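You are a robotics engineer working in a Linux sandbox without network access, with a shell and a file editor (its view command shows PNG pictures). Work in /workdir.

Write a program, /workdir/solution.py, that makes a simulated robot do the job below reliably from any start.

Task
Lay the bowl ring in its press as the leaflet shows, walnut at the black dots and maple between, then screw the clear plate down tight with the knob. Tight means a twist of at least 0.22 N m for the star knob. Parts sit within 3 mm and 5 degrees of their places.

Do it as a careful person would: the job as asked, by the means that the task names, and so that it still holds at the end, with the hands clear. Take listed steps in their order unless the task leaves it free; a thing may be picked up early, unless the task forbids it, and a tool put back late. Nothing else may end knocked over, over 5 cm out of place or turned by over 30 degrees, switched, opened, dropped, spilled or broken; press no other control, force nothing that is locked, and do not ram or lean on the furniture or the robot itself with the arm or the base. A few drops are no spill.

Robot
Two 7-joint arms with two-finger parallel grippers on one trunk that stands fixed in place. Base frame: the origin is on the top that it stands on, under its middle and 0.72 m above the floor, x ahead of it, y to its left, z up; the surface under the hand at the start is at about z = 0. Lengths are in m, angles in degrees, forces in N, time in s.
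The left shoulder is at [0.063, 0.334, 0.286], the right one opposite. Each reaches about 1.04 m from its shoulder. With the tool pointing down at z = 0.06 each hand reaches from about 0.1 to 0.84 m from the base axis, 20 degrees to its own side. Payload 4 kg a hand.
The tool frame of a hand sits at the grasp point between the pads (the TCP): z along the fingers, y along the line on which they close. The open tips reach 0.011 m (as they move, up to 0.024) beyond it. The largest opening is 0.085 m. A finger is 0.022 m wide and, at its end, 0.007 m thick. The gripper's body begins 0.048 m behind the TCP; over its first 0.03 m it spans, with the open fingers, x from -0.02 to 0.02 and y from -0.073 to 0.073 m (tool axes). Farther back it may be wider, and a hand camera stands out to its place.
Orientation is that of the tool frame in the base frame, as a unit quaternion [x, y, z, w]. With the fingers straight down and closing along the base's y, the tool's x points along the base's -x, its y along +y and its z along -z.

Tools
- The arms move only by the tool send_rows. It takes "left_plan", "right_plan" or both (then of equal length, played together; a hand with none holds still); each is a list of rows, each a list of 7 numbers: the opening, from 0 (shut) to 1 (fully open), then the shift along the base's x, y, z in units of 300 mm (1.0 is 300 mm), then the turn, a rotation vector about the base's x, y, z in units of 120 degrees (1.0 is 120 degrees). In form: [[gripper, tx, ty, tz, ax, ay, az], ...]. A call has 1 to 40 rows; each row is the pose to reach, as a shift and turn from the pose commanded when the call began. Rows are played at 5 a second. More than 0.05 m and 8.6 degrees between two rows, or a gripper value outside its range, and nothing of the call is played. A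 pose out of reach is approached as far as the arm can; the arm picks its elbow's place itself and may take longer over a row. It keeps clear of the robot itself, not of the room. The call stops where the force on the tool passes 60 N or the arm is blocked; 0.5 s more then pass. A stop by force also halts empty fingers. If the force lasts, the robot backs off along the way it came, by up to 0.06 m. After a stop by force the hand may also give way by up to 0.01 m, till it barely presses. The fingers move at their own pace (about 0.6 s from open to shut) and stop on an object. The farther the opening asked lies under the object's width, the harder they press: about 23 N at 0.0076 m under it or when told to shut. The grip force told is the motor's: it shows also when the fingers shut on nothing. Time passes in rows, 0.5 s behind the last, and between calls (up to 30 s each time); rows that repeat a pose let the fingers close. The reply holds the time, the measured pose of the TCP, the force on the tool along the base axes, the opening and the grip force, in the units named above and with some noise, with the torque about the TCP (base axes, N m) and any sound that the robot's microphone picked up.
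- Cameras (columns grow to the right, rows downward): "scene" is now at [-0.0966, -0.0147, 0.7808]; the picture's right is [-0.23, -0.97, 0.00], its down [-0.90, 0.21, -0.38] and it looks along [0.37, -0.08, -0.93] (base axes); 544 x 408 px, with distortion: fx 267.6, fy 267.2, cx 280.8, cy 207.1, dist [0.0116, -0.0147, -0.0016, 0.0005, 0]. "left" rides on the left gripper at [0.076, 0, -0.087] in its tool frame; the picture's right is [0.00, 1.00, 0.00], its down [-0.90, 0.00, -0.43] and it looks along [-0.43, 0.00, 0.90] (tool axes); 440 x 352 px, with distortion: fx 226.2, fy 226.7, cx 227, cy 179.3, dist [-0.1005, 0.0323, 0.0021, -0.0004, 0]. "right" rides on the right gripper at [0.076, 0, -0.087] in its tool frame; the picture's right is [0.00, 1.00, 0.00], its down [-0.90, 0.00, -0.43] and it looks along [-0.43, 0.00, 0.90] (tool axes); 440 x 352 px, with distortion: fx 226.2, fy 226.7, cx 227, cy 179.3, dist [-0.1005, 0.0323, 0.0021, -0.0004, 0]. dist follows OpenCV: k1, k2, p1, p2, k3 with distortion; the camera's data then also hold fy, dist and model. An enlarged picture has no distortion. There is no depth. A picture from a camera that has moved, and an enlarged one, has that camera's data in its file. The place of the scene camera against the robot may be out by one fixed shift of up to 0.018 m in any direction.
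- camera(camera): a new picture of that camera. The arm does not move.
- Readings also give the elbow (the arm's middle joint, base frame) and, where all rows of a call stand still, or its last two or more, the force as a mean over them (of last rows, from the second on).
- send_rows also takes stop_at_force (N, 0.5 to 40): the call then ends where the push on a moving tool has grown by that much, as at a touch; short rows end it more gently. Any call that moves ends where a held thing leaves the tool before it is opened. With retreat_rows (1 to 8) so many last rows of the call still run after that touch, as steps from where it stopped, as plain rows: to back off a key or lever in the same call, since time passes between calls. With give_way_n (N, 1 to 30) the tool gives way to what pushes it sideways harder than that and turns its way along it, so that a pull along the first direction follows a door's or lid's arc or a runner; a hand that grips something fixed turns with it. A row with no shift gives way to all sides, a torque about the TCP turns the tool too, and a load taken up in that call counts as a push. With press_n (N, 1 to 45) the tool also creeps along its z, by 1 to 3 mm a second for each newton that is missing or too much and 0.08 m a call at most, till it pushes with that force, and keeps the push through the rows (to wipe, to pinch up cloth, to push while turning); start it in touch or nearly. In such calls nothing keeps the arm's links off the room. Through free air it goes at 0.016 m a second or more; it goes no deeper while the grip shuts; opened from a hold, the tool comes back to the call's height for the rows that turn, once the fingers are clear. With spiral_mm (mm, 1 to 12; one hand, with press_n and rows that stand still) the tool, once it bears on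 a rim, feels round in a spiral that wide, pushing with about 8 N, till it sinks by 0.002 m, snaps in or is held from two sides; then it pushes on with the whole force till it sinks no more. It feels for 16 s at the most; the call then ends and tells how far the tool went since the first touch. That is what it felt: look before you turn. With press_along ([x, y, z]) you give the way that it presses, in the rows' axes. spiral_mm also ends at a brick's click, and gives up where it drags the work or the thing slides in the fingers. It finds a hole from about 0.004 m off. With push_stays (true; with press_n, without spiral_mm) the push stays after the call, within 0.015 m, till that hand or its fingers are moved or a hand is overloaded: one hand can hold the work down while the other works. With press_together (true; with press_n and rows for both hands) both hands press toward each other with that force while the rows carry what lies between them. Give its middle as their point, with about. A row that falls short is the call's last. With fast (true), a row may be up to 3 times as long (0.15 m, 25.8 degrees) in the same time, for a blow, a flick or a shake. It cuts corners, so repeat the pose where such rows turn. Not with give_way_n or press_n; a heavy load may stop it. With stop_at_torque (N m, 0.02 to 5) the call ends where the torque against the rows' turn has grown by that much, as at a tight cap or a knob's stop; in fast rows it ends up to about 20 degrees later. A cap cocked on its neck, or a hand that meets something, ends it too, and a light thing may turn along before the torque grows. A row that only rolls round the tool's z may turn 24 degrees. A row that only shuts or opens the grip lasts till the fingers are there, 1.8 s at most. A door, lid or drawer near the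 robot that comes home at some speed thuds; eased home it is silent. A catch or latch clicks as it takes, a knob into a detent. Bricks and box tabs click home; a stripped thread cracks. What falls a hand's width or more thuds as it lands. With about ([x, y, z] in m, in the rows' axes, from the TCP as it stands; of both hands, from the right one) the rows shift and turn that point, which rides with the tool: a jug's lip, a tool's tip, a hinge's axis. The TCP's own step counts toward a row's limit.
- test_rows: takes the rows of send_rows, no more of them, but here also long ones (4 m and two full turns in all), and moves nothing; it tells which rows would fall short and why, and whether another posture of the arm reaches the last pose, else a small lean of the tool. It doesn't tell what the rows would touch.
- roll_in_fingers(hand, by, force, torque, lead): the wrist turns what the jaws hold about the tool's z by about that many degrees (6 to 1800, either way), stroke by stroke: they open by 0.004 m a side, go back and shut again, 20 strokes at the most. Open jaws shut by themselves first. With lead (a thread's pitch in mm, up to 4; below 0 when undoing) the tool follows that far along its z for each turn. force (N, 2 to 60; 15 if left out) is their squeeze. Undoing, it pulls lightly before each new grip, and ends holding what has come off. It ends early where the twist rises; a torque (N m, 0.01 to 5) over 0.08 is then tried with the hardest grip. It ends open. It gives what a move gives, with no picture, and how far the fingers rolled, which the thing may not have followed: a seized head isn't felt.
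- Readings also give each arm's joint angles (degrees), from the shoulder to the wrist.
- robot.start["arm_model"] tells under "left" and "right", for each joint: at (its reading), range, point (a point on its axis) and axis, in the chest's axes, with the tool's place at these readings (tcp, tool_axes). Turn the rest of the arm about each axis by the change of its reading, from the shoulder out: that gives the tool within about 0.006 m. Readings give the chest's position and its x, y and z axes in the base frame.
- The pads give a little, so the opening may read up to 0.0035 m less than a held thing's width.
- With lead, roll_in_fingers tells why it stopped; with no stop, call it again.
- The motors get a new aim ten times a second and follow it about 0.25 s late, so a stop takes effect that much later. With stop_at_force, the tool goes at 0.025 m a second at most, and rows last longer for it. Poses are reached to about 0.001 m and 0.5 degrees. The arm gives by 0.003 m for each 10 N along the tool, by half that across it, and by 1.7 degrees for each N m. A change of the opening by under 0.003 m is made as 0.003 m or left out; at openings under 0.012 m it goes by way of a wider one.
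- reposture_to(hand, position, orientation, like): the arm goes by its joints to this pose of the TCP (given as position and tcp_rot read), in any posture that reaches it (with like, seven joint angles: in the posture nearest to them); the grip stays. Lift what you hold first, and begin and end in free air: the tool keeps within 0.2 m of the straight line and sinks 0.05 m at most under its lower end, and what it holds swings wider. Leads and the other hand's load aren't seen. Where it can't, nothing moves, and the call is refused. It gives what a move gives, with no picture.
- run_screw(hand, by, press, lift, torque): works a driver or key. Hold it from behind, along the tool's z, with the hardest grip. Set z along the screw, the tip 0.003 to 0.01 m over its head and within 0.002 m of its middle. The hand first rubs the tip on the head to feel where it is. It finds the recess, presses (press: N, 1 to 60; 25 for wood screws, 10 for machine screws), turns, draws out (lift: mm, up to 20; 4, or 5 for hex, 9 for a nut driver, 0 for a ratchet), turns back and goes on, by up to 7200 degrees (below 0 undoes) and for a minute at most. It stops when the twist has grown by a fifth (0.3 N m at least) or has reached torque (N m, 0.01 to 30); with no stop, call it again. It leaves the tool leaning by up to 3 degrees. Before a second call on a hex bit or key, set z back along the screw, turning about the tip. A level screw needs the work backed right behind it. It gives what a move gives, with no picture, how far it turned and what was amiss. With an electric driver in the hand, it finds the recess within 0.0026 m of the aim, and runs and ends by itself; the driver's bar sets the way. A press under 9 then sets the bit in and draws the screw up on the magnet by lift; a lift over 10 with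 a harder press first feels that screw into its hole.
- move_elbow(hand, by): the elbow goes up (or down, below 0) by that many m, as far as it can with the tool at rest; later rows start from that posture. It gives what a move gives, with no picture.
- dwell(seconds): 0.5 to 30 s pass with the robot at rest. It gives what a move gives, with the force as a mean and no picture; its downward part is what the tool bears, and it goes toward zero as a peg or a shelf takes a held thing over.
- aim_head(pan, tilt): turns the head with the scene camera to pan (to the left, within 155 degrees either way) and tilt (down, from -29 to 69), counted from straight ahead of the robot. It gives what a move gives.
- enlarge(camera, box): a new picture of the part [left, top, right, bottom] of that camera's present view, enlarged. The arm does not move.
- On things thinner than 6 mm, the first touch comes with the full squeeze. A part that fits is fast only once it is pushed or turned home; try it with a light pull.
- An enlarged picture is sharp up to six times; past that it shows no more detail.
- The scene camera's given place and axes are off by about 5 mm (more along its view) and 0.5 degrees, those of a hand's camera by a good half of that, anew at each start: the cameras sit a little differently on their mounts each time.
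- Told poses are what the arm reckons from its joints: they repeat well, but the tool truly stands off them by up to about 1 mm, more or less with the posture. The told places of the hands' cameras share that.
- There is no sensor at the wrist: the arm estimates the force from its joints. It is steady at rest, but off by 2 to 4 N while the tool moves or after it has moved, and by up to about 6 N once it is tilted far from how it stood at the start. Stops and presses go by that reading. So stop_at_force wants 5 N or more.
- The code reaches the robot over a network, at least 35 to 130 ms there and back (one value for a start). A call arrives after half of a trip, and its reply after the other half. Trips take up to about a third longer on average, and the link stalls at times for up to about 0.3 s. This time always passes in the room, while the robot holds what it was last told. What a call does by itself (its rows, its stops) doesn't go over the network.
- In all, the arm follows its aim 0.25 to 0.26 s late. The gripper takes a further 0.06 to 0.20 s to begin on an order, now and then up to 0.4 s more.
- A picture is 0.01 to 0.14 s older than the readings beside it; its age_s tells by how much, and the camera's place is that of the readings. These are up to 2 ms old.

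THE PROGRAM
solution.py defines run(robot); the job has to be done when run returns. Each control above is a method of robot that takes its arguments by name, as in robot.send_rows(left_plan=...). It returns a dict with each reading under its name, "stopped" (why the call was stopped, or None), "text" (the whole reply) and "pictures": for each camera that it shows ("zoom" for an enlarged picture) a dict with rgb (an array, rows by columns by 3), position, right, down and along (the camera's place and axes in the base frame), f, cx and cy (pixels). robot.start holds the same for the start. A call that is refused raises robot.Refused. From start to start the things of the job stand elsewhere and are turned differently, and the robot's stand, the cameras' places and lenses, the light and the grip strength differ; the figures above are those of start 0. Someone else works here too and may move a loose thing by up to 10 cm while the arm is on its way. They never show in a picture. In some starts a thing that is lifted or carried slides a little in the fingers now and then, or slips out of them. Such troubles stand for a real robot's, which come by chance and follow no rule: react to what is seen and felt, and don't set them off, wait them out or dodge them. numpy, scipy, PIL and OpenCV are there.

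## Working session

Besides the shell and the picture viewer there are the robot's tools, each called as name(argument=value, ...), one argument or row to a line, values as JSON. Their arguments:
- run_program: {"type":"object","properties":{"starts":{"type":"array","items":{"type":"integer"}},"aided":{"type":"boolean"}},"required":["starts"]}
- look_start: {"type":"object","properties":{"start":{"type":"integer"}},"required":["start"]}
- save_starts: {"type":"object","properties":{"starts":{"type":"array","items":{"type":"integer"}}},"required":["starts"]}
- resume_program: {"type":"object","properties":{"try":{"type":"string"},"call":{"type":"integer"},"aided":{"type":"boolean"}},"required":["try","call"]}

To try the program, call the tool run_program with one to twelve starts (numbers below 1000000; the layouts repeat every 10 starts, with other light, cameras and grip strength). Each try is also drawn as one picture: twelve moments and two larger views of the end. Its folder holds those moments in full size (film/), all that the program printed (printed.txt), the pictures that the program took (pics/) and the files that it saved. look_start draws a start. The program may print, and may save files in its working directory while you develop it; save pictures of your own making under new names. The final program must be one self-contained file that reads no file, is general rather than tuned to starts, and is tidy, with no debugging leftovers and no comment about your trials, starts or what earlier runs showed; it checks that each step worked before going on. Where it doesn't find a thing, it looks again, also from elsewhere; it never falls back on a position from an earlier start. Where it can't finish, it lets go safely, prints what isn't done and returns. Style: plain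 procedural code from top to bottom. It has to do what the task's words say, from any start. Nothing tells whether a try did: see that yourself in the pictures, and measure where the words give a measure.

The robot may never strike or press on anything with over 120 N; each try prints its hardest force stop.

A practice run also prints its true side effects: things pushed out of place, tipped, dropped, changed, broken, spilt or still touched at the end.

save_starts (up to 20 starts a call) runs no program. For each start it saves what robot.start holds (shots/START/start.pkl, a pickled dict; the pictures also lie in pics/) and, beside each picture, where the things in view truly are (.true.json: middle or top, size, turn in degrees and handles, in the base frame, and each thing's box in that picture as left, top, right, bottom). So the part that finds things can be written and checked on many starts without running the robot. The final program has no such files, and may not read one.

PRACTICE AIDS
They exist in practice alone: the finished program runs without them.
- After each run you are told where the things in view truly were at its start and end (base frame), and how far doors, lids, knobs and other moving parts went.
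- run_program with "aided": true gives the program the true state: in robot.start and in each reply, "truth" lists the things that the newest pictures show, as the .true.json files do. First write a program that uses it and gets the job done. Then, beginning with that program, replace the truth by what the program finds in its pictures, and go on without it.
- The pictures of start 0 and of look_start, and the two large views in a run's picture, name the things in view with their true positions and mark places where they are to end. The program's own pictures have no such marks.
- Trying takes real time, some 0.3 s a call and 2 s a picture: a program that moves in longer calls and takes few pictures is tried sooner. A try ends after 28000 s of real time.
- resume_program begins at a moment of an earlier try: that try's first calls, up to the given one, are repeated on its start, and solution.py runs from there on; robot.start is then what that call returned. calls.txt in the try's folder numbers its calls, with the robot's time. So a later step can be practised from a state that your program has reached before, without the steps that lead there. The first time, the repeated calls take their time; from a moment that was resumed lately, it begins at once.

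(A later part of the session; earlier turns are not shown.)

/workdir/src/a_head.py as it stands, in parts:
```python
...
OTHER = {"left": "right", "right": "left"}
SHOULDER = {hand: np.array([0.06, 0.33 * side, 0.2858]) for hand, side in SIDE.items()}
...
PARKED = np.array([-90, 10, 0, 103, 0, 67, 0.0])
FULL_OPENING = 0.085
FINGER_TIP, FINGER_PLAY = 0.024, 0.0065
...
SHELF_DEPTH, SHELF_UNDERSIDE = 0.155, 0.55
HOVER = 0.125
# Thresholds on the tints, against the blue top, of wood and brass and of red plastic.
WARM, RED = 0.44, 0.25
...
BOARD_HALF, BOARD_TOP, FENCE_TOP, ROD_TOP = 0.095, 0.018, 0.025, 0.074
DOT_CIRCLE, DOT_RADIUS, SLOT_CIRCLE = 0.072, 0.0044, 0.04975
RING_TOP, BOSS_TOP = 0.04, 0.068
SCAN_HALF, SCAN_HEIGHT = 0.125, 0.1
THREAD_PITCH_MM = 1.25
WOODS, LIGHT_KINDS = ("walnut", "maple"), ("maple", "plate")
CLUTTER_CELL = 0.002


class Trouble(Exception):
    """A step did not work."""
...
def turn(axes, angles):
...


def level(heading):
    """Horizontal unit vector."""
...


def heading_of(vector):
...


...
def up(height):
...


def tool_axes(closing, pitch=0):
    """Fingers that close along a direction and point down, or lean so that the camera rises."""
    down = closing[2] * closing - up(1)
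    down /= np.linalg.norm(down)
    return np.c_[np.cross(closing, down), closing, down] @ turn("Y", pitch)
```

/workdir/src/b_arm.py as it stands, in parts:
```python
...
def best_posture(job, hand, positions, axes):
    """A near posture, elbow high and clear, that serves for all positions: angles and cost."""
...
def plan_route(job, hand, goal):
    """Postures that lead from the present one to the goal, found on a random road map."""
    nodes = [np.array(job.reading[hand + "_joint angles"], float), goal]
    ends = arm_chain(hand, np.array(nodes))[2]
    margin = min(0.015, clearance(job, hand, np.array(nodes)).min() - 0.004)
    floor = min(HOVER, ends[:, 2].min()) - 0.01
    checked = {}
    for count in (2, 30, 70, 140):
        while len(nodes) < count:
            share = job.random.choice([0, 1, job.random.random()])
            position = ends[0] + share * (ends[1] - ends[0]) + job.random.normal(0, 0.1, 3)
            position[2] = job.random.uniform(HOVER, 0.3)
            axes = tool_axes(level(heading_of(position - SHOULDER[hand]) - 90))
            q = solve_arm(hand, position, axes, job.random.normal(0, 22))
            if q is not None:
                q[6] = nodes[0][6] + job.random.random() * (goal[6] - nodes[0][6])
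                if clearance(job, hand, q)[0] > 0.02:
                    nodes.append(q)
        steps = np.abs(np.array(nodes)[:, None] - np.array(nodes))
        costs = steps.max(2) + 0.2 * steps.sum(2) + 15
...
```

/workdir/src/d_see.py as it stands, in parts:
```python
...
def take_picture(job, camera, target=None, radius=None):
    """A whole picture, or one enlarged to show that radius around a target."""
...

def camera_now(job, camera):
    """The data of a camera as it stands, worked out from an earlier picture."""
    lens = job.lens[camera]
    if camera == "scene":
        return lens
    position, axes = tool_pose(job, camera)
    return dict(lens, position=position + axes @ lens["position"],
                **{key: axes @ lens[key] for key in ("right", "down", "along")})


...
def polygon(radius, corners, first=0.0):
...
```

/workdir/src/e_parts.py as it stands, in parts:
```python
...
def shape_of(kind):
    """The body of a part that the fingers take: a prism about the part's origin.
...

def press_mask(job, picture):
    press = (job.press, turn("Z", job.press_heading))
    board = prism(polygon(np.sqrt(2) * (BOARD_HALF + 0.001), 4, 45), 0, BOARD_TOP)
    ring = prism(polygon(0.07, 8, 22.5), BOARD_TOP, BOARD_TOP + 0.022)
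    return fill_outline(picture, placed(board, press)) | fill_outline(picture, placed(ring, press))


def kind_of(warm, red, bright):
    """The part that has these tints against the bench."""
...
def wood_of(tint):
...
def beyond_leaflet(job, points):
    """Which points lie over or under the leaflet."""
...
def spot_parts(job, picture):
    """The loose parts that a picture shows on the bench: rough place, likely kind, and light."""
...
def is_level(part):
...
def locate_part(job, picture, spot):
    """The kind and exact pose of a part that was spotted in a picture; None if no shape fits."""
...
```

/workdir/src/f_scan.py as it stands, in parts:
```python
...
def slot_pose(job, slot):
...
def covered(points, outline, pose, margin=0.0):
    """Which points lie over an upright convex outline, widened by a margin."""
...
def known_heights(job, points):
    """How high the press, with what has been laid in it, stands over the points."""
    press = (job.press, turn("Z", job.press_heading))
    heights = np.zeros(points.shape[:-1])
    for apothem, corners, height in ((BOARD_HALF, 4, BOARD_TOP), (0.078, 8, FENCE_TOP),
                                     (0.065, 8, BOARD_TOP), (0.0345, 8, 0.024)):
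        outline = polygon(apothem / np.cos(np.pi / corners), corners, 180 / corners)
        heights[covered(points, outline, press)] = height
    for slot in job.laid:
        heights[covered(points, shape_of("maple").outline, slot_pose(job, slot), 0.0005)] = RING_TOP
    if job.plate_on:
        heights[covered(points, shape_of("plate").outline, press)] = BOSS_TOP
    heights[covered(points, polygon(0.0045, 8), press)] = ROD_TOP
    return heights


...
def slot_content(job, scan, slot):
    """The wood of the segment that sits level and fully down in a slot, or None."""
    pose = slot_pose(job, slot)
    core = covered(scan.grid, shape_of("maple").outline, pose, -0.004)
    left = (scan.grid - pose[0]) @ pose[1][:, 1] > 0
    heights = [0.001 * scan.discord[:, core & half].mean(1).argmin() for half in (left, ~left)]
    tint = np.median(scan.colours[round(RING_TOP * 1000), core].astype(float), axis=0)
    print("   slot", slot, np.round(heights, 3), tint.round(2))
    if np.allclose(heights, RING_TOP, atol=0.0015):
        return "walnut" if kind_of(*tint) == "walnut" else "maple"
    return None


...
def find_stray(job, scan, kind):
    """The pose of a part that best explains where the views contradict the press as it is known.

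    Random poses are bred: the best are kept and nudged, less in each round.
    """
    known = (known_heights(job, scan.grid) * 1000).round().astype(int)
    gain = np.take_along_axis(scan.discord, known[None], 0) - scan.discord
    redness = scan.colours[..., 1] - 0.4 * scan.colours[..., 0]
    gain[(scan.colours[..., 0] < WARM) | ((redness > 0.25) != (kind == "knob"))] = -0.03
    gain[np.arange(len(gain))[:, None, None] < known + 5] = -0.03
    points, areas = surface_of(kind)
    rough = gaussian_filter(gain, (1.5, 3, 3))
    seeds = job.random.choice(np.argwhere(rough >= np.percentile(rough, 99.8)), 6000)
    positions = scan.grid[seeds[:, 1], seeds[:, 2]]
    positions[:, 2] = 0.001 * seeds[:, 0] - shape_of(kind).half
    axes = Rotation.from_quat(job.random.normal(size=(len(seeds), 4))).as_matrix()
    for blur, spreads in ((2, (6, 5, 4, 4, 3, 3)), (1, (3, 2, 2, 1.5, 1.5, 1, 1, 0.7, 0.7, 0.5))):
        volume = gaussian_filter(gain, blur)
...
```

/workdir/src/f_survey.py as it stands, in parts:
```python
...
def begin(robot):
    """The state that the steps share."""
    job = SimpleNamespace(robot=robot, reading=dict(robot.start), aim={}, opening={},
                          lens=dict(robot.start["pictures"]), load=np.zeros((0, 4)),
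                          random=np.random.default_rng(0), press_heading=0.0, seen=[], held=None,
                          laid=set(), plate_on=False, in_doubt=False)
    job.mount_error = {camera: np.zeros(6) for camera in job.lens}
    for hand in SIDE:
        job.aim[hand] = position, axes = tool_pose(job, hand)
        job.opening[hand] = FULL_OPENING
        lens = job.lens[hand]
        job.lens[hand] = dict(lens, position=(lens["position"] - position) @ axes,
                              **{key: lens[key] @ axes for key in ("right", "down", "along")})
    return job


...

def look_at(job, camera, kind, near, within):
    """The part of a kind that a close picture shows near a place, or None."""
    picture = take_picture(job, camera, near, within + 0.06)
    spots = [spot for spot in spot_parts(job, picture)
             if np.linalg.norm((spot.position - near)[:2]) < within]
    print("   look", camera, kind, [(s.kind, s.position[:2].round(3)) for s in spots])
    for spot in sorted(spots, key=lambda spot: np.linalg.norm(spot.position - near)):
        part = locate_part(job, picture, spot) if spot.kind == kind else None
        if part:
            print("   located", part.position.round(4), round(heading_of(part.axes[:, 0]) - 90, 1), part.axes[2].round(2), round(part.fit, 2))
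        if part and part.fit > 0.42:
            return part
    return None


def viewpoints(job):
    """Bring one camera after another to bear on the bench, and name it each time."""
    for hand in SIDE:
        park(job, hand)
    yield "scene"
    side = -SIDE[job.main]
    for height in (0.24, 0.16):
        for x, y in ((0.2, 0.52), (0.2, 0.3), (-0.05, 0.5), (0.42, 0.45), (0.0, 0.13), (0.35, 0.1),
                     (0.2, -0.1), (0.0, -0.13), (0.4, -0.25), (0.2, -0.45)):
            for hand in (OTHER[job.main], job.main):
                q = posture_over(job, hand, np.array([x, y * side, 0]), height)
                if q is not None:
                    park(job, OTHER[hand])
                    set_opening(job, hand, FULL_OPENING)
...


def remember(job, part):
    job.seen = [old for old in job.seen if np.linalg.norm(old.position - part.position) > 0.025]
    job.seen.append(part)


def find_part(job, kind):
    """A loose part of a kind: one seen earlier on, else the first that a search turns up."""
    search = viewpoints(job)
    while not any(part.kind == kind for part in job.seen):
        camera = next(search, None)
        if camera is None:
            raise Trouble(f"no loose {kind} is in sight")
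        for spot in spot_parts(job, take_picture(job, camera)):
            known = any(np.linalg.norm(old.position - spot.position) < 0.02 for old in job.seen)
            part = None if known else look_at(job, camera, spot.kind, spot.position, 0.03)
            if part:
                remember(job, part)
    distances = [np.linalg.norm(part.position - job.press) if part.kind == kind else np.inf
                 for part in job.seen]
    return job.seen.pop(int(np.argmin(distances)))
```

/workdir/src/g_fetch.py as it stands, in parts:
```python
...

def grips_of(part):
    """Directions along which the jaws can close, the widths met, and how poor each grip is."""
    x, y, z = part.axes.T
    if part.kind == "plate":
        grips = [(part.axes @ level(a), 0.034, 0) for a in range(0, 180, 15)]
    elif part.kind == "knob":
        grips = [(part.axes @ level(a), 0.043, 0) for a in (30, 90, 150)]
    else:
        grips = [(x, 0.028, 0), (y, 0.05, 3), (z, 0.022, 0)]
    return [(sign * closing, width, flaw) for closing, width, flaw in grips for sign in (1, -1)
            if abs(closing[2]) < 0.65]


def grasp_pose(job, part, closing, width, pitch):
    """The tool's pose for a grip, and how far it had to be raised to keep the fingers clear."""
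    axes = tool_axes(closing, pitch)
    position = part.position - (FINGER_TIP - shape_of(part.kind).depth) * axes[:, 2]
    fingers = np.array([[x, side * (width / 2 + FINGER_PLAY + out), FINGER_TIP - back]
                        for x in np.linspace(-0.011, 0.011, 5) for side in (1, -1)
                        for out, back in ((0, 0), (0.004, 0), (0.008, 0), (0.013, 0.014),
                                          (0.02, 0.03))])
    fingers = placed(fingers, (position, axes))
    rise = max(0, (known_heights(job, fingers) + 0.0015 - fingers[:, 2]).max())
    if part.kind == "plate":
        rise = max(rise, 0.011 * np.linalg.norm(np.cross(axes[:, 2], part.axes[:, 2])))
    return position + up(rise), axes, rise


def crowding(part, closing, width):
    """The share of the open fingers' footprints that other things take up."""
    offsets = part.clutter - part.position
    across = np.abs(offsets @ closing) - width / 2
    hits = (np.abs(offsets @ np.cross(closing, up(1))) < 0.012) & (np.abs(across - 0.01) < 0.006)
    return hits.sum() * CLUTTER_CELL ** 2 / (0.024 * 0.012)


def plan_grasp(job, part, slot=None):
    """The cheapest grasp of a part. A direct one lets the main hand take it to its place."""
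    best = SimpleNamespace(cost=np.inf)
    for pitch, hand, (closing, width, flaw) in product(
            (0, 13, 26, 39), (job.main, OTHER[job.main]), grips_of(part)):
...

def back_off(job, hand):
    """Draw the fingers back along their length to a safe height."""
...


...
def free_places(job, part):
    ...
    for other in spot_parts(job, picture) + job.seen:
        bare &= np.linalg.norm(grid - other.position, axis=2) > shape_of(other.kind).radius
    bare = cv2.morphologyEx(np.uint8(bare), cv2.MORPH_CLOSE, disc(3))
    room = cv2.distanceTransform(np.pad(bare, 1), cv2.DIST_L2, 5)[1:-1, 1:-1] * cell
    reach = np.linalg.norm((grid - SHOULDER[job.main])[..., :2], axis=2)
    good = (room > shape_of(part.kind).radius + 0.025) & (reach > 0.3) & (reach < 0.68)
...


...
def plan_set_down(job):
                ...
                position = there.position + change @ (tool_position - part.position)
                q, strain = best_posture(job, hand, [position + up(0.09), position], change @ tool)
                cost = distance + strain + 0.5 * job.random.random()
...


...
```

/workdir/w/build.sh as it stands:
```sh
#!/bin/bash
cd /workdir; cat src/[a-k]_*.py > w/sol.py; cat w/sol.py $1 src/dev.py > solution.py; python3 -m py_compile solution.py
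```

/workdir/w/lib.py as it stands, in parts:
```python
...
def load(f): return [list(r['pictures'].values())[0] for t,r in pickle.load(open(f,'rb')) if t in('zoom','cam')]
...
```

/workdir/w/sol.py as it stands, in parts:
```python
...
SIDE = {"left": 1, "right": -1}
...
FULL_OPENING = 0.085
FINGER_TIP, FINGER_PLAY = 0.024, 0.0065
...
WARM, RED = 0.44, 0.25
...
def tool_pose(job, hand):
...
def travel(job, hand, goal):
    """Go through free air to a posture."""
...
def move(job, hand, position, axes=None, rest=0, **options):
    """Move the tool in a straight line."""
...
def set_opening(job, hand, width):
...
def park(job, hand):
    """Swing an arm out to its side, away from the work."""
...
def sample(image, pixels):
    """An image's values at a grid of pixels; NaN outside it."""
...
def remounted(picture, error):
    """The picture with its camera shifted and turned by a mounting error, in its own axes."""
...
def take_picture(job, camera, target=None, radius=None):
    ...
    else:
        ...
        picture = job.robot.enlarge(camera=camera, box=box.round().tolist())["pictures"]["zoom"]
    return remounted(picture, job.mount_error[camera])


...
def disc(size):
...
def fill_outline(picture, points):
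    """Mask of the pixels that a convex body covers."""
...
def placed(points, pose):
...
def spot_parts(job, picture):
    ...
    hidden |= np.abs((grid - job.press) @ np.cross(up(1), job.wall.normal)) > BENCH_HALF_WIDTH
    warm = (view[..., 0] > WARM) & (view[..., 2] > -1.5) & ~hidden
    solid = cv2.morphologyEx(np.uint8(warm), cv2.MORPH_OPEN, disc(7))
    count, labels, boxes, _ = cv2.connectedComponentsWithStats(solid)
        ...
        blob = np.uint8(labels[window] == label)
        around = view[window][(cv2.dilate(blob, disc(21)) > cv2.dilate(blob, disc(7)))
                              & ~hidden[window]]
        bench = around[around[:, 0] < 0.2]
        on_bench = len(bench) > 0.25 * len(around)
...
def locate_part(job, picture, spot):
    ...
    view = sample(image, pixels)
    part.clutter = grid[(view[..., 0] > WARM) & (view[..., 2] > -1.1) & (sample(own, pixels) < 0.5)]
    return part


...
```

View /workdir/w/a.png

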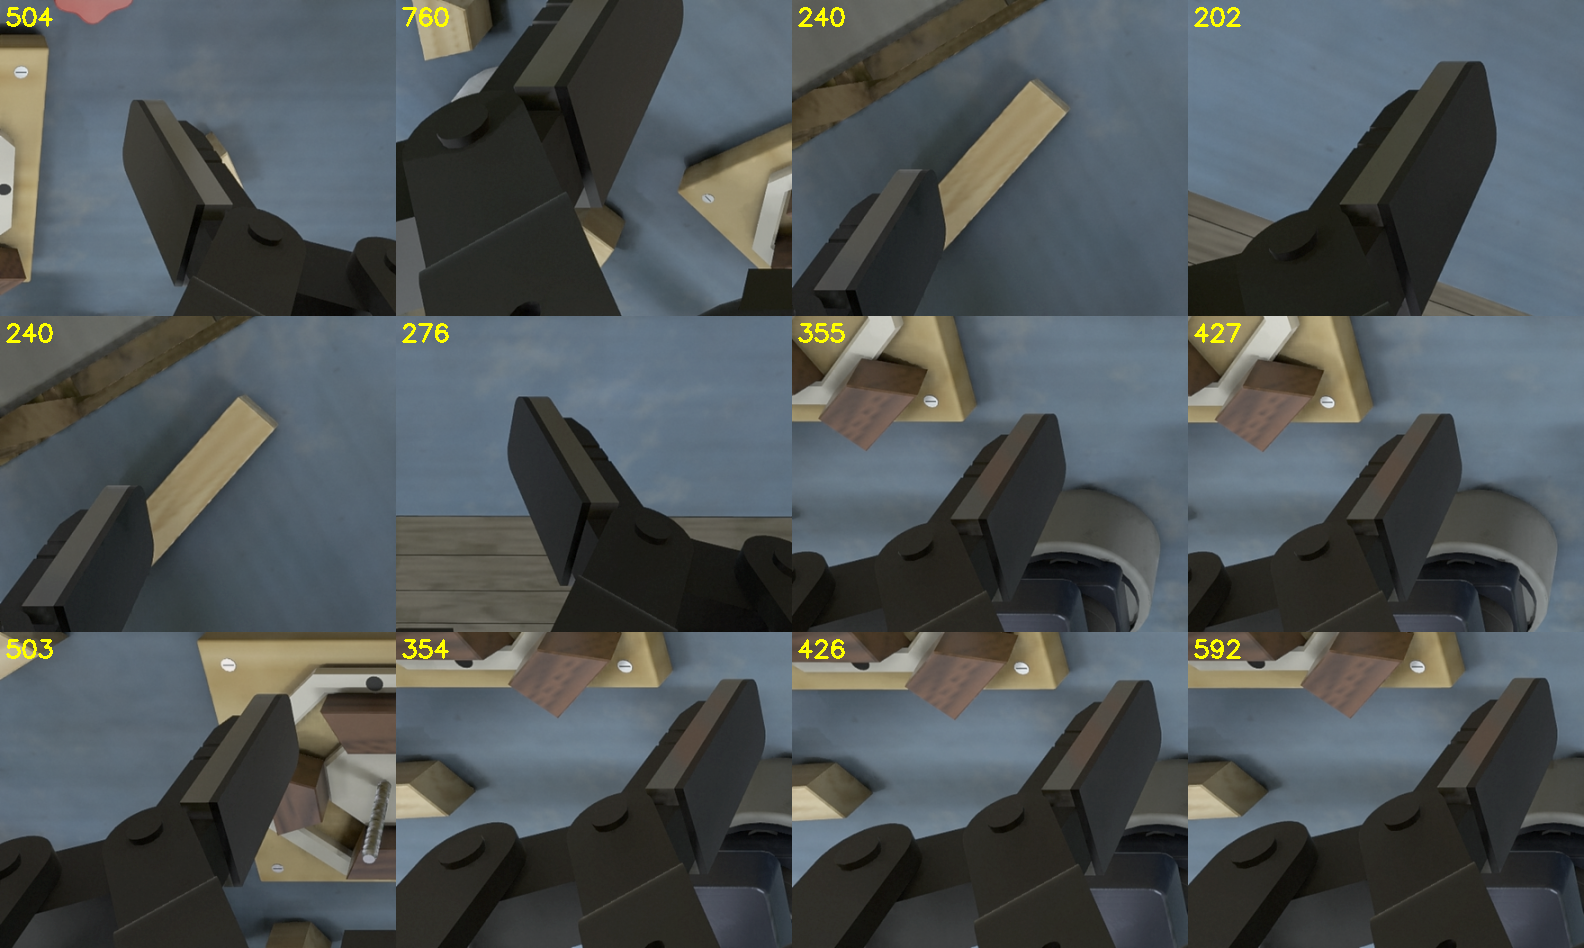

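```bash
cd /workdir && python3 - <<'E'
p='src/d_see.py'; s=open(p).read()
s=s.replace('''    return remounted(picture, job.mount_error[camera])
''','''    picture = remounted(picture, job.mount_error[camera])
    if camera != "scene":
        picture["fingers"] = finger_mask(job, camera, picture)
    return picture


def finger_mask(job, hand, picture):
    """The pixels of a hand camera's picture that its own fingers cover."""
    half = job.reading[hand + "_width"] / 2
    tip = FINGER_TIP - 0.012 * (2 * half / FULL_OPENING) ** 3
    profile = ((half, tip), (half + 0.008, tip), (half + 0.022, tip - 0.028), (half + 0.03, -0.05),
               (half, tip - 0.04))
    masks = [fill_outline(picture, placed(np.array([[x, side * y, z] for y, z in outline
                                                    for x in (-0.014, 0.014)]), tool_pose(job, hand)))
             for side in (1, -1) for outline in (profile, profile[2:] + ((0, -0.05), (0, -0.04)))]
    return np.any(masks, axis=0)
''')
open(p,'w').write(s)
p='src/e_parts.py'; s=open(p).read()
s=s.replace('''    warm = (view[..., 0] > WARM) & (view[..., 2] > -1.5) & ~hidden
''','''    unseen = ~(sample(picture.get("fingers", picture["rgb"][..., 0] < 0), pixels) < 0.5)
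    warm = (view[..., 0] > WARM) & (view[..., 2] > -1.5) & ~hidden & ~unseen
''')
s=s.replace('''        around = view[window][(cv2.dilate(blob, disc(21)) > cv2.dilate(blob, disc(7)))
                              & ~hidden[window]]
''','''        fringe = cv2.dilate(blob, disc(7))
        if unseen[window][fringe > 0].any():
            continue
        around = view[window][(cv2.dilate(blob, disc(21)) > fringe) & ~(hidden | unseen)[window]]
''')
s=s.replace('''    part.clutter = grid[(view[..., 0] > WARM) & (view[..., 2] > -1.1) & (sample(own, pixels) < 0.5)]
''','''    own |= picture.get("fingers", False)
    part.clutter = grid[(view[..., 0] > WARM) & (view[..., 2] > -1.1) & (sample(own, pixels) < 0.5)]
''')
open(p,'w').write(s)
E
w/build.sh src/x5.py; cat > w/t13.py <<'E'
import sys,pickle; sys.path.insert(0,'w')
from sol import *
ims=[]
for run,ids in (('012_start4',(239,504,760)),('017_start5',(499,27,438,352))):
    L=pickle.load(open(f'runs/{run}/log.pkl','rb')); R={}
    for i,(n,kw,r) in enumerate(L):
        R.update(r)
        if i in ids and r.get('pictures'):
            pic=list(r['pictures'].values())[0]; m=finger_mask(SimpleNamespace(reading=R),kw['camera'],pic)
            im=(255*(pic['rgb']/255)**0.6).astype(np.uint8); im[m^(cv2.erode(np.uint8(m),disc(3))>0)]=(255,0,0); ims.append(im)
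    if run=='017_start5':
        for h in SIDE:
            pic=L[0][2]['pictures'][h]; m=finger_mask(SimpleNamespace(reading=L[0][2]),h,pic)
            im=(255*(pic['rgb']/255)**0.6).astype(np.uint8); im[m^(cv2.erode(np.uint8(m),disc(3))>0)]=(255,0,0); ims.append(im)
ims=[cv2.resize(i,(440,352)) for i in ims]
while len(ims)%3: ims.append(ims[0]*0)
cv2.imwrite('w/a.png',np.vstack([np.hstack(ims[k:k+3]) for k in range(0,len(ims),3)])[...,::-1])
E
python3 w/t13.py
```

```text
(no output)
```

View /workdir/w/a.png

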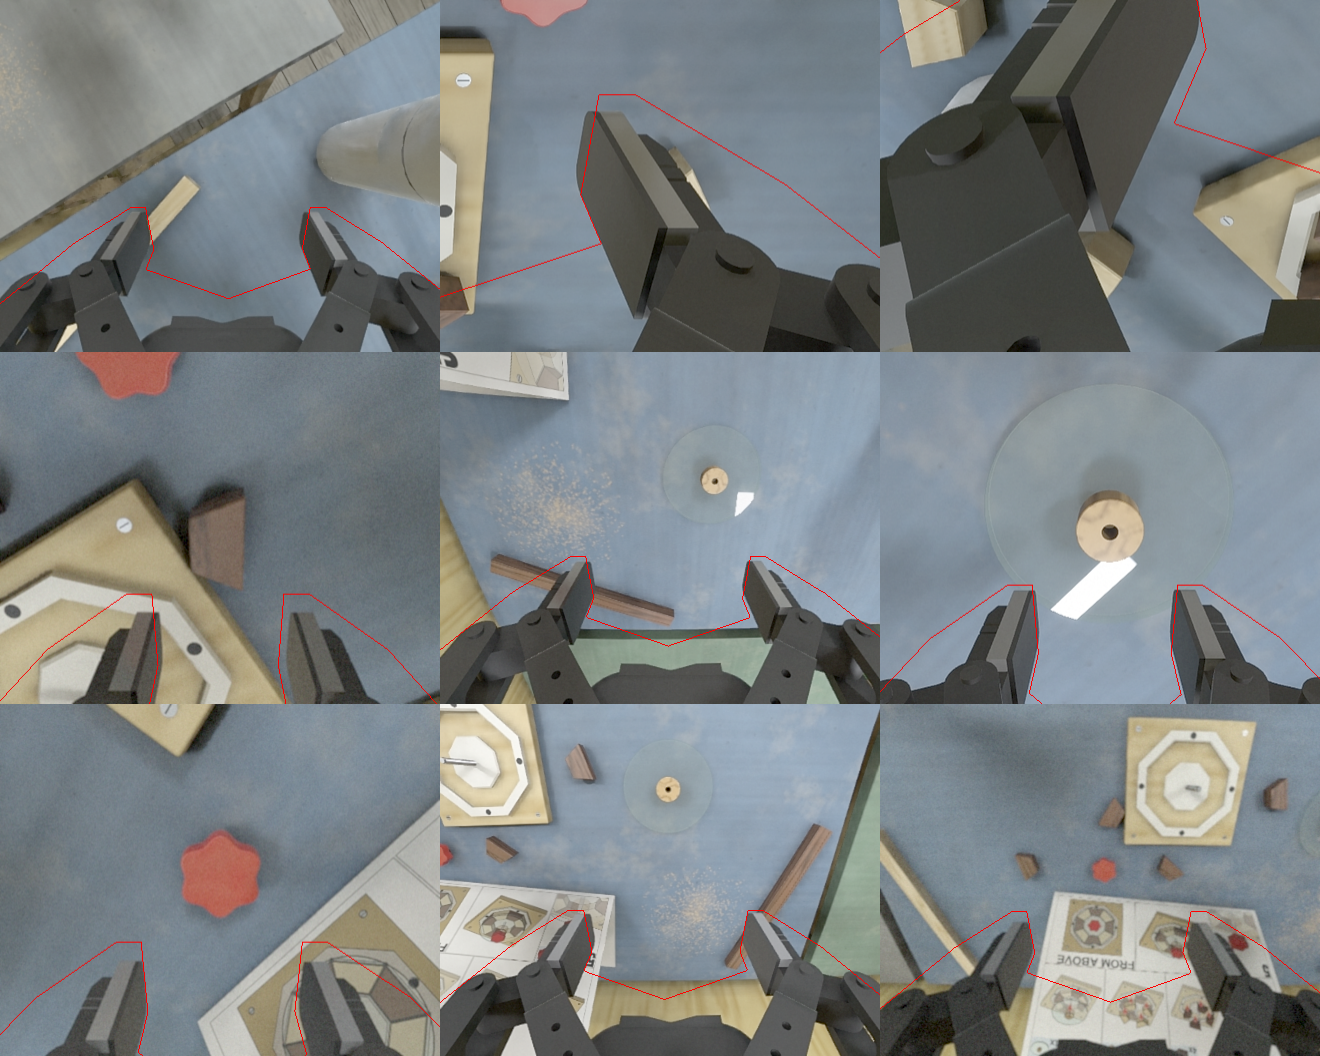

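```bash
cd /workdir && python3 - <<'E'
p='src/d_see.py'; s=open(p).read()
a=s.index('def finger_mask'); b=s.index('def camera_now')
s=s[:a]+'''def finger_mask(job, hand, picture):
    """The pixels of a hand camera's picture that its own fingers cover."""
    half = job.reading[hand + "_width"] / 2
    tip = FINGER_TIP - 0.012 * (2 * half / FULL_OPENING) ** 3
    finger = [(half, tip), (half + 0.007, tip), (half + 0.02, tip - 0.03), (half + 0.03, -0.05),
              (half, tip - 0.04)]
    palm = finger[2:] + [(0, -0.05), (0, -0.04)]
    bodies = [np.array([[x, side * y, z] for y, z in outline for x in (-0.018, 0.012)])
              for side in (1, -1) for outline in (finger, palm)]
    return np.any([fill_outline(picture, placed(body, tool_pose(job, hand))) for body in bodies], 0)


'''+s[b:]
open(p,'w').write(s)

p='src/e_parts.py'; s=open(p).read()
s=s.replace('''        fringe = cv2.dilate(blob, disc(7))
        if unseen[window][fringe > 0].any():
            continue
        around = view[window][(cv2.dilate(blob, disc(21)) > fringe) & ~(hidden | unseen)[window]]
''','''        if np.sum(cv2.dilate(blob, disc(3)) & unseen[window]) > 4:
            continue
        around = view[window][(cv2.dilate(blob, disc(21)) > cv2.dilate(blob, disc(7)))
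                              & ~hidden[window] & ~unseen[window]]
''')
open(p,'w').write(s)

p='src/f_scan.py'; s=open(p).read()
s=s.replace('''    if job.plate_on:
        heights[covered(points, shape_of("plate").outline, press)] = BOSS_TOP
''','''    if job.plate_on:
        heights[covered(points, polygon(shape_of("plate").radius, 16), press)] = PLATE_TOP
        heights[covered(points, shape_of("plate").outline, press)] = BOSS_TOP
''')
s=s.replace('''    if np.allclose(heights, RING_TOP, atol=0.0015):
        return "walnut" if kind_of(*tint) == "walnut" else "maple"
    return None
''','''    return wood_of(tint) if np.allclose(heights, RING_TOP - 0.0005, atol=0.003) else None
''')
s=s.replace('''((redness > 0.25) != (kind == "knob"))] = -0.03
''','''((redness > RED) != (kind == "knob"))] = -0.03
    gain[:, beyond_leaflet(job, scan.grid)] = -0.03
''')
open(p,'w').write(s)

p='src/a_head.py'; s=open(p).read()
s=s.replace("RING_TOP, BOSS_TOP = 0.04, 0.068","RING_TOP, PLATE_TOP, BOSS_TOP = 0.04, 0.05, 0.068")
s=s.replace("THREAD_PITCH_MM = 1.25\n","THREAD_PITCH_MM = 1.25\n# In N m: the twist that counts as tight, and the one to screw the knob to.\nTIGHT, TIGHTEN_TO = 0.22, 0.35\n")
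s=s.replace("HOVER = 0.125\n","# The least heights at which the tool travels and at which a held part is carried.\nHOVER, CARRY = 0.125, 0.098\n")
open(p,'w').write(s)

p='src/b_arm.py'; s=open(p).read()
s=s.replace("floor = min(HOVER, ends[:, 2].min()) - 0.01","floor = min(HOVER + 0.012, ends[:, 2].min()) - 0.01")
s=s.replace("job.random.uniform(HOVER, 0.3)","job.random.uniform(HOVER + 0.012, 0.3)")
open(p,'w').write(s)

p='src/f_survey.py'; s=open(p).read()
a=s.index('def look_at'); b=s.index('def viewpoints')
s=s[:a]+'''def look_at(job, camera, near):
    """The parts that a close picture shows around a place, the nearest first."""
    picture, parts = take_picture(job, camera, near, 0.09), []
    for spot in spot_parts(job, picture):
        part = locate_part(job, picture, spot) if apart(spot.position, near) < 0.035 else None
        print("   look", camera, spot.kind, spot.position[:2].round(3), part and (part.kind, part.position.round(4), round(heading_of(part.axes[:, 0]) - 90, 1), part.axes[2].round(2), round(part.fit, 2), part.others))
        if part and part.fit > 0.45:
            parts.append(part)
    return sorted(parts, key=lambda part: apart(part.position, near))


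'''+s[b:]
a=s.index('def remember')
s=s[:a]+'''def remember(job, part):
    job.seen = [old for old in job.seen if apart(old.position, part.position) > 0.02] + [part]


def find_part(job, kind):
    """A loose part of a kind: one seen earlier on, else the first that a search turns up.

    The scene camera is not believed about places that proved empty from close by.
    """
    search = viewpoints(job)
    while not any(part.kind == kind for part in job.seen):
        camera = next(search, None)
        if camera is None:
            job.empty, job.in_doubt = [], True
            raise Trouble(f"no loose {kind} is in sight")
        for spot in spot_parts(job, take_picture(job, camera)):
            known = [old.position for old in job.seen] + (job.empty if camera == "scene" else [])
            if all(apart(place, spot.position) > 0.015 for place in known):
                for part in look_at(job, camera, spot.position):
                    remember(job, part)
    distances = [apart(part.position, job.press) if part.kind == kind else np.inf
                 for part in job.seen]
    return job.seen.pop(int(np.argmin(distances)))


'''
s=s.replace('''seen=[], held=None,
                          laid=set(), plate_on=False, in_doubt=False)''','''seen=[], empty=[],
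                          held=None, laid=set(), plate_on=False, knob_on=False, in_doubt=False,
                          plate_astray=False)''')
open(p,'w').write(s)

p='src/a_head.py'; s=open(p).read()
s=s.replace('''def tool_axes(''','''def apart(one, other):
    """Distance as seen from above."""
    return np.linalg.norm((one - other)[..., :2], axis=-1)


def tool_axes(''')
open(p,'w').write(s)

p='src/g_fetch.py'; s=open(p).read()
a=s.index('def grips_of'); b=s.index('def back_off')
s=s[:a]+'''def grips_of(part):
    """Directions along which the jaws can close, the widths met, and how poor each grip is."""
    x, y, z = part.axes.T
    if part.kind in WOODS:
        grips = [(x, 0.028, 0), (y, 0.05, 3), (z, 0.022, 0)]
    else:
        width = 0.043 if part.kind == "knob" else 0.036
        grips = [(part.axes @ level(a), width, 0) for a in range(0, 180, 15)]
    return [(sign * closing, width, flaw) for closing, width, flaw in grips for sign in (1, -1)
            if abs(closing[2]) < 0.65]


def grasp_pose(job, part, closing, width, pitch):
    """The tool's pose for a grip, shifted or raised to keep the fingers clear, and its drawback."""
    axes, aside = tool_axes(closing, pitch), np.cross(closing, up(1))
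    reach = 0.012 if part.kind in WOODS else 0.005
    shifts = np.array(list(product(np.linspace(-reach, reach, 5), (-0.0045, 0, 0.0045))))
    positions = (part.position - (FINGER_TIP - shape_of(part.kind).depth) * axes[:, 2]
                 + shifts @ np.array([aside, closing]))
    fingers = np.array([[x, side * (width / 2 + FINGER_PLAY + out), FINGER_TIP - back]
                        for x in np.linspace(-0.011, 0.011, 5) for side in (1, -1)
                        for out, back in ((0, 0), (0.004, 0), (0.008, 0), (0.013, 0.014),
                                          (0.02, 0.03))])
    fingers = positions[:, None] + fingers @ axes.T
    rises = np.maximum(known_heights(job, fingers) + 0.0015 - fingers[..., 2], 0).max(1)
    if part.kind == "plate":
        rises = np.maximum(rises, 0.011 * np.linalg.norm(np.cross(axes[:, 2], part.axes[:, 2])))
    offsets = np.abs((part.clutter - part.position) @ np.c_[aside, closing] - shifts[:, None])
    in_the_way = np.all(np.abs(offsets - [0, width / 2 + 0.01]) < [0.012, 0.006], axis=2)
    crowding = in_the_way.sum(1) * CLUTTER_CELL ** 2 / (0.024 * 0.012)
    drawbacks = 800 * rises + 8 * np.sqrt(crowding) + np.abs(shifts) @ [200, 300]
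    best = drawbacks.argmin()
    plain = rises[best] < 0.002 and shifts[best, 0] == 0 and pitch == 0
    return positions[best] + up(rises[best]), axes, drawbacks[best], plain


def lies_plainly(job, part):
    """Whether a part stands upright on the bench, and not on the edge of the press."""
    foot = placed(shape_of(part.kind).foot, (part.position, part.axes))
    return is_level(part) and foot[:, 2].min() < 0.002 and not covered(
        foot, polygon(np.sqrt(2) * BOARD_HALF, 4, 45), press_pose(job), -0.003).any()


def plan_grasp(job, part, slot=None):
    """The cheapest grasp of a part. A direct one lets the main hand take it to its place."""
    best = SimpleNamespace(cost=np.inf)
    for pitch, hand, (closing, width, flaw) in product(
            (0, 13, 26, 39), (job.main, OTHER[job.main]), grips_of(part)):
        cost = pitch / 10 + flaw + 6 * abs(closing[2]) + 0.5 * job.random.random()
        if cost + 5 * (hand != job.main) >= best.cost:
            continue
        position, axes, drawback, plain = grasp_pose(job, part, closing, width, pitch)
        direct = hand == job.main and plain and not flaw and lies_plainly(job, part)
        cost += drawback + 4 * (not direct) + (hand != job.main)
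        if cost >= best.cost or drawback > 25:
            continue
        hover = position + (max(0.07, HOVER - position[2]) / axes[2, 2]) * axes[:, 2]
        q, strain = best_posture(job, hand, [hover, position], axes)
        if q is None:
            continue
        if direct and slot is not None:
            place, seated = slot_pose(job, slot)
            end = best_posture(job, hand, place * [1, 1, 0] + up(HOVER), seated @ part.axes.T @ axes)[0]
            direct = end is not None
            cost += np.abs(end - q).max() / 150 if direct else 4
        if cost + strain < best.cost:
            best = SimpleNamespace(cost=cost + strain, hand=hand, posture=q, closing=closing,
                                   pitch=pitch, width=width, direct=direct, part=part,
                                   drawback=drawback)
    if np.isinf(best.cost):
        raise Trouble(f"the {part.kind} lies out of reach")
    print("grasp", part.kind, best.hand, best.pitch, best.closing.round(2), best.width, best.direct, round(best.drawback, 1), round(best.cost, 1))
    return best


def holds(job):
    hand = job.held.hand
    return job.reading[hand + "_grip_force"] > 8 and job.reading[hand + "_width"] > SHUT + 0.003


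def look_again(job, grasp):
    """From over a part, see exactly how it lies, and fit the grasp to that."""
    old = grasp.part
    parts = look_at(job, grasp.hand, old.position)
    for part in parts:
        remember(job, part)
    if not parts:
        job.empty.append(old.position)
        raise Trouble(f"the {old.kind} is no longer there")
    part = parts[0]
    closings = [closing for closing, width, _ in grips_of(part) if width == grasp.width]
    closing = max(closings, key=lambda closing: closing @ grasp.closing, default=np.zeros(3))
    if (part.kind != old.kind or closing @ grasp.closing < 0.8
            or abs(part.axes[:, 2] @ old.axes[:, 2]) < 0.9 or is_level(part) != is_level(old)):
        raise Trouble(f"the {old.kind} lies differently now")
    position, axes, drawback, plain = grasp_pose(job, part, closing, grasp.width, grasp.pitch)
    if drawback > grasp.drawback + 3:
        raise Trouble(f"the {old.kind} needs another grip")
    job.seen = [other for other in job.seen if other is not part]
    grasp.part, grasp.closing = part, closing
    grasp.direct &= plain and lies_plainly(job, part)


def take(job, grasp, look=True):
    """Go over a part, grip it and lift it."""
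    hand, kind = grasp.hand, grasp.part.kind
    park(job, OTHER[hand])
    set_opening(job, hand, grasp.width + 2 * FINGER_PLAY)
    travel(job, hand, grasp.posture)
    if look:
        look_again(job, grasp)
    position, axes, _, _ = grasp_pose(job, grasp.part, grasp.closing, grasp.width, grasp.pitch)
    move(job, hand, position - (0.026 if look else 0.05) * axes[:, 2], axes)
    if move(job, hand, position, stop_at_force=8)["stopped"]:
        grasp.direct &= np.linalg.norm(position - job.aim[hand][0]) < 0.002
        move(job, hand, job.aim[hand][0] - 0.001 * axes[:, 2])
    job.held, (position, axes) = grasp, job.aim[hand]
    grasp.direct &= abs(set_opening(job, hand, SHUT) - grasp.width + 0.001) < 0.003
    grasp.part.position = grasp.part.position - (grasp.part.position - position) @ axes[:, 1] * axes[:, 1]
    grasp.tool = position, axes
    if holds(job):
        foot = placed(shape_of(kind).foot, (grasp.part.position, grasp.part.axes))
        job.load = np.c_[(foot - position) @ axes, np.full(len(foot), 0.01)]
        move(job, hand, position + up(max(HOVER - position[2], CARRY - foot[:, 2].min())))
    if not holds(job):
        raise Trouble(f"the {kind} did not come along")


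'''+s[b:]
s=s.replace("[position + up(0.09), position]","[position + up(CARRY), position]")
s=s.replace('''        bare &= np.linalg.norm(grid - other.position, axis=2) > shape_of(other.kind).radius''','''        bare &= apart(grid, other.position) > shape_of(other.kind).radius''')
s=s.replace('''    reach = np.linalg.norm((grid - SHOULDER[job.main])[..., :2], axis=2)''','''    reach = apart(grid, SHOULDER[job.main])''')
open(p,'w').write(s)

p='src/a_head.py'; s=open(p).read()
s=s.replace("FULL_OPENING = 0.085","FULL_OPENING, SHUT = 0.085, 0.013")
open(p,'w').write(s)
p='src/e_parts.py'; s=open(p).read()
s=s.replace('''def press_mask(job, picture):
    press = (job.press, turn("Z", job.press_heading))
''','''def press_pose(job):
    return job.press, turn("Z", job.press_heading)


def press_mask(job, picture):
    press = press_pose(job)
''')
open(p,'w').write(s)
p='src/f_scan.py'; s=open(p).read()
s=s.replace('''    press = (job.press, turn("Z", job.press_heading))
    heights = np.zeros(points.shape[:-1])
''','''    press, heights = press_pose(job), np.zeros(points.shape[:-1])
''')
open(p,'w').write(s)
E
cat w/t9.py
```

```text
import sys,pickle,json,time; sys.path.insert(0,'w')
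from sol import *
np.set_printoptions(precision=2,suppress=True,linewidth=200)
K={'walnut segment':'walnut','maple segment':'maple','press plate':'plate','star knob':'knob'}
for k in range(10):
    s=pickle.load(open(f'shots/{k}/start.pkl','rb'))
    job=begin(SimpleNamespace(start=s)); survey(job); t0=time.time()
    o=OTHER[job.main]
    r=plan_route(job,o,PARKED); job.reading[o+'_joint angles']=PARKED
    print(k,job.main,len(r),[round(best_posture(job,job.main,job.press+up(0.17)-0.01*tool_axes(level(c))[:,0],tool_axes(level(c)))[1],1) for c in range(0,360,30)],round(time.time()-t0,1))
    tr={tuple(t['centre']):t for kk in (k,k+10) for c in ('scene','left','right') for t in json.load(open(f'shots/{kk}/pics/000_{c}.true.json'))['things'] if t['name'] in K}
    out=[]
    for t in tr.values():
        kind=K[t['name']]; part=SimpleNamespace(kind=kind,position=np.array([*t['centre'][:2],rest_height(kind,np.eye(3))]),axes=turn('Z',t['yaw']+90),flat=True,clutter=np.zeros((0,3)))
        t0=time.time()
        try:
            g=plan_grasp(job,part,0 if kind in WOODS else None); out.append(f"{kind[0]}{g.hand[0].upper()}{g.pitch}{'d' if g.direct else '-'}{g.cost:.1f}")
        except Trouble as e: out.append(f'FAIL {kind} {t["centre"]}')
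    print('    ',out, round(time.time()-t0,1))
```

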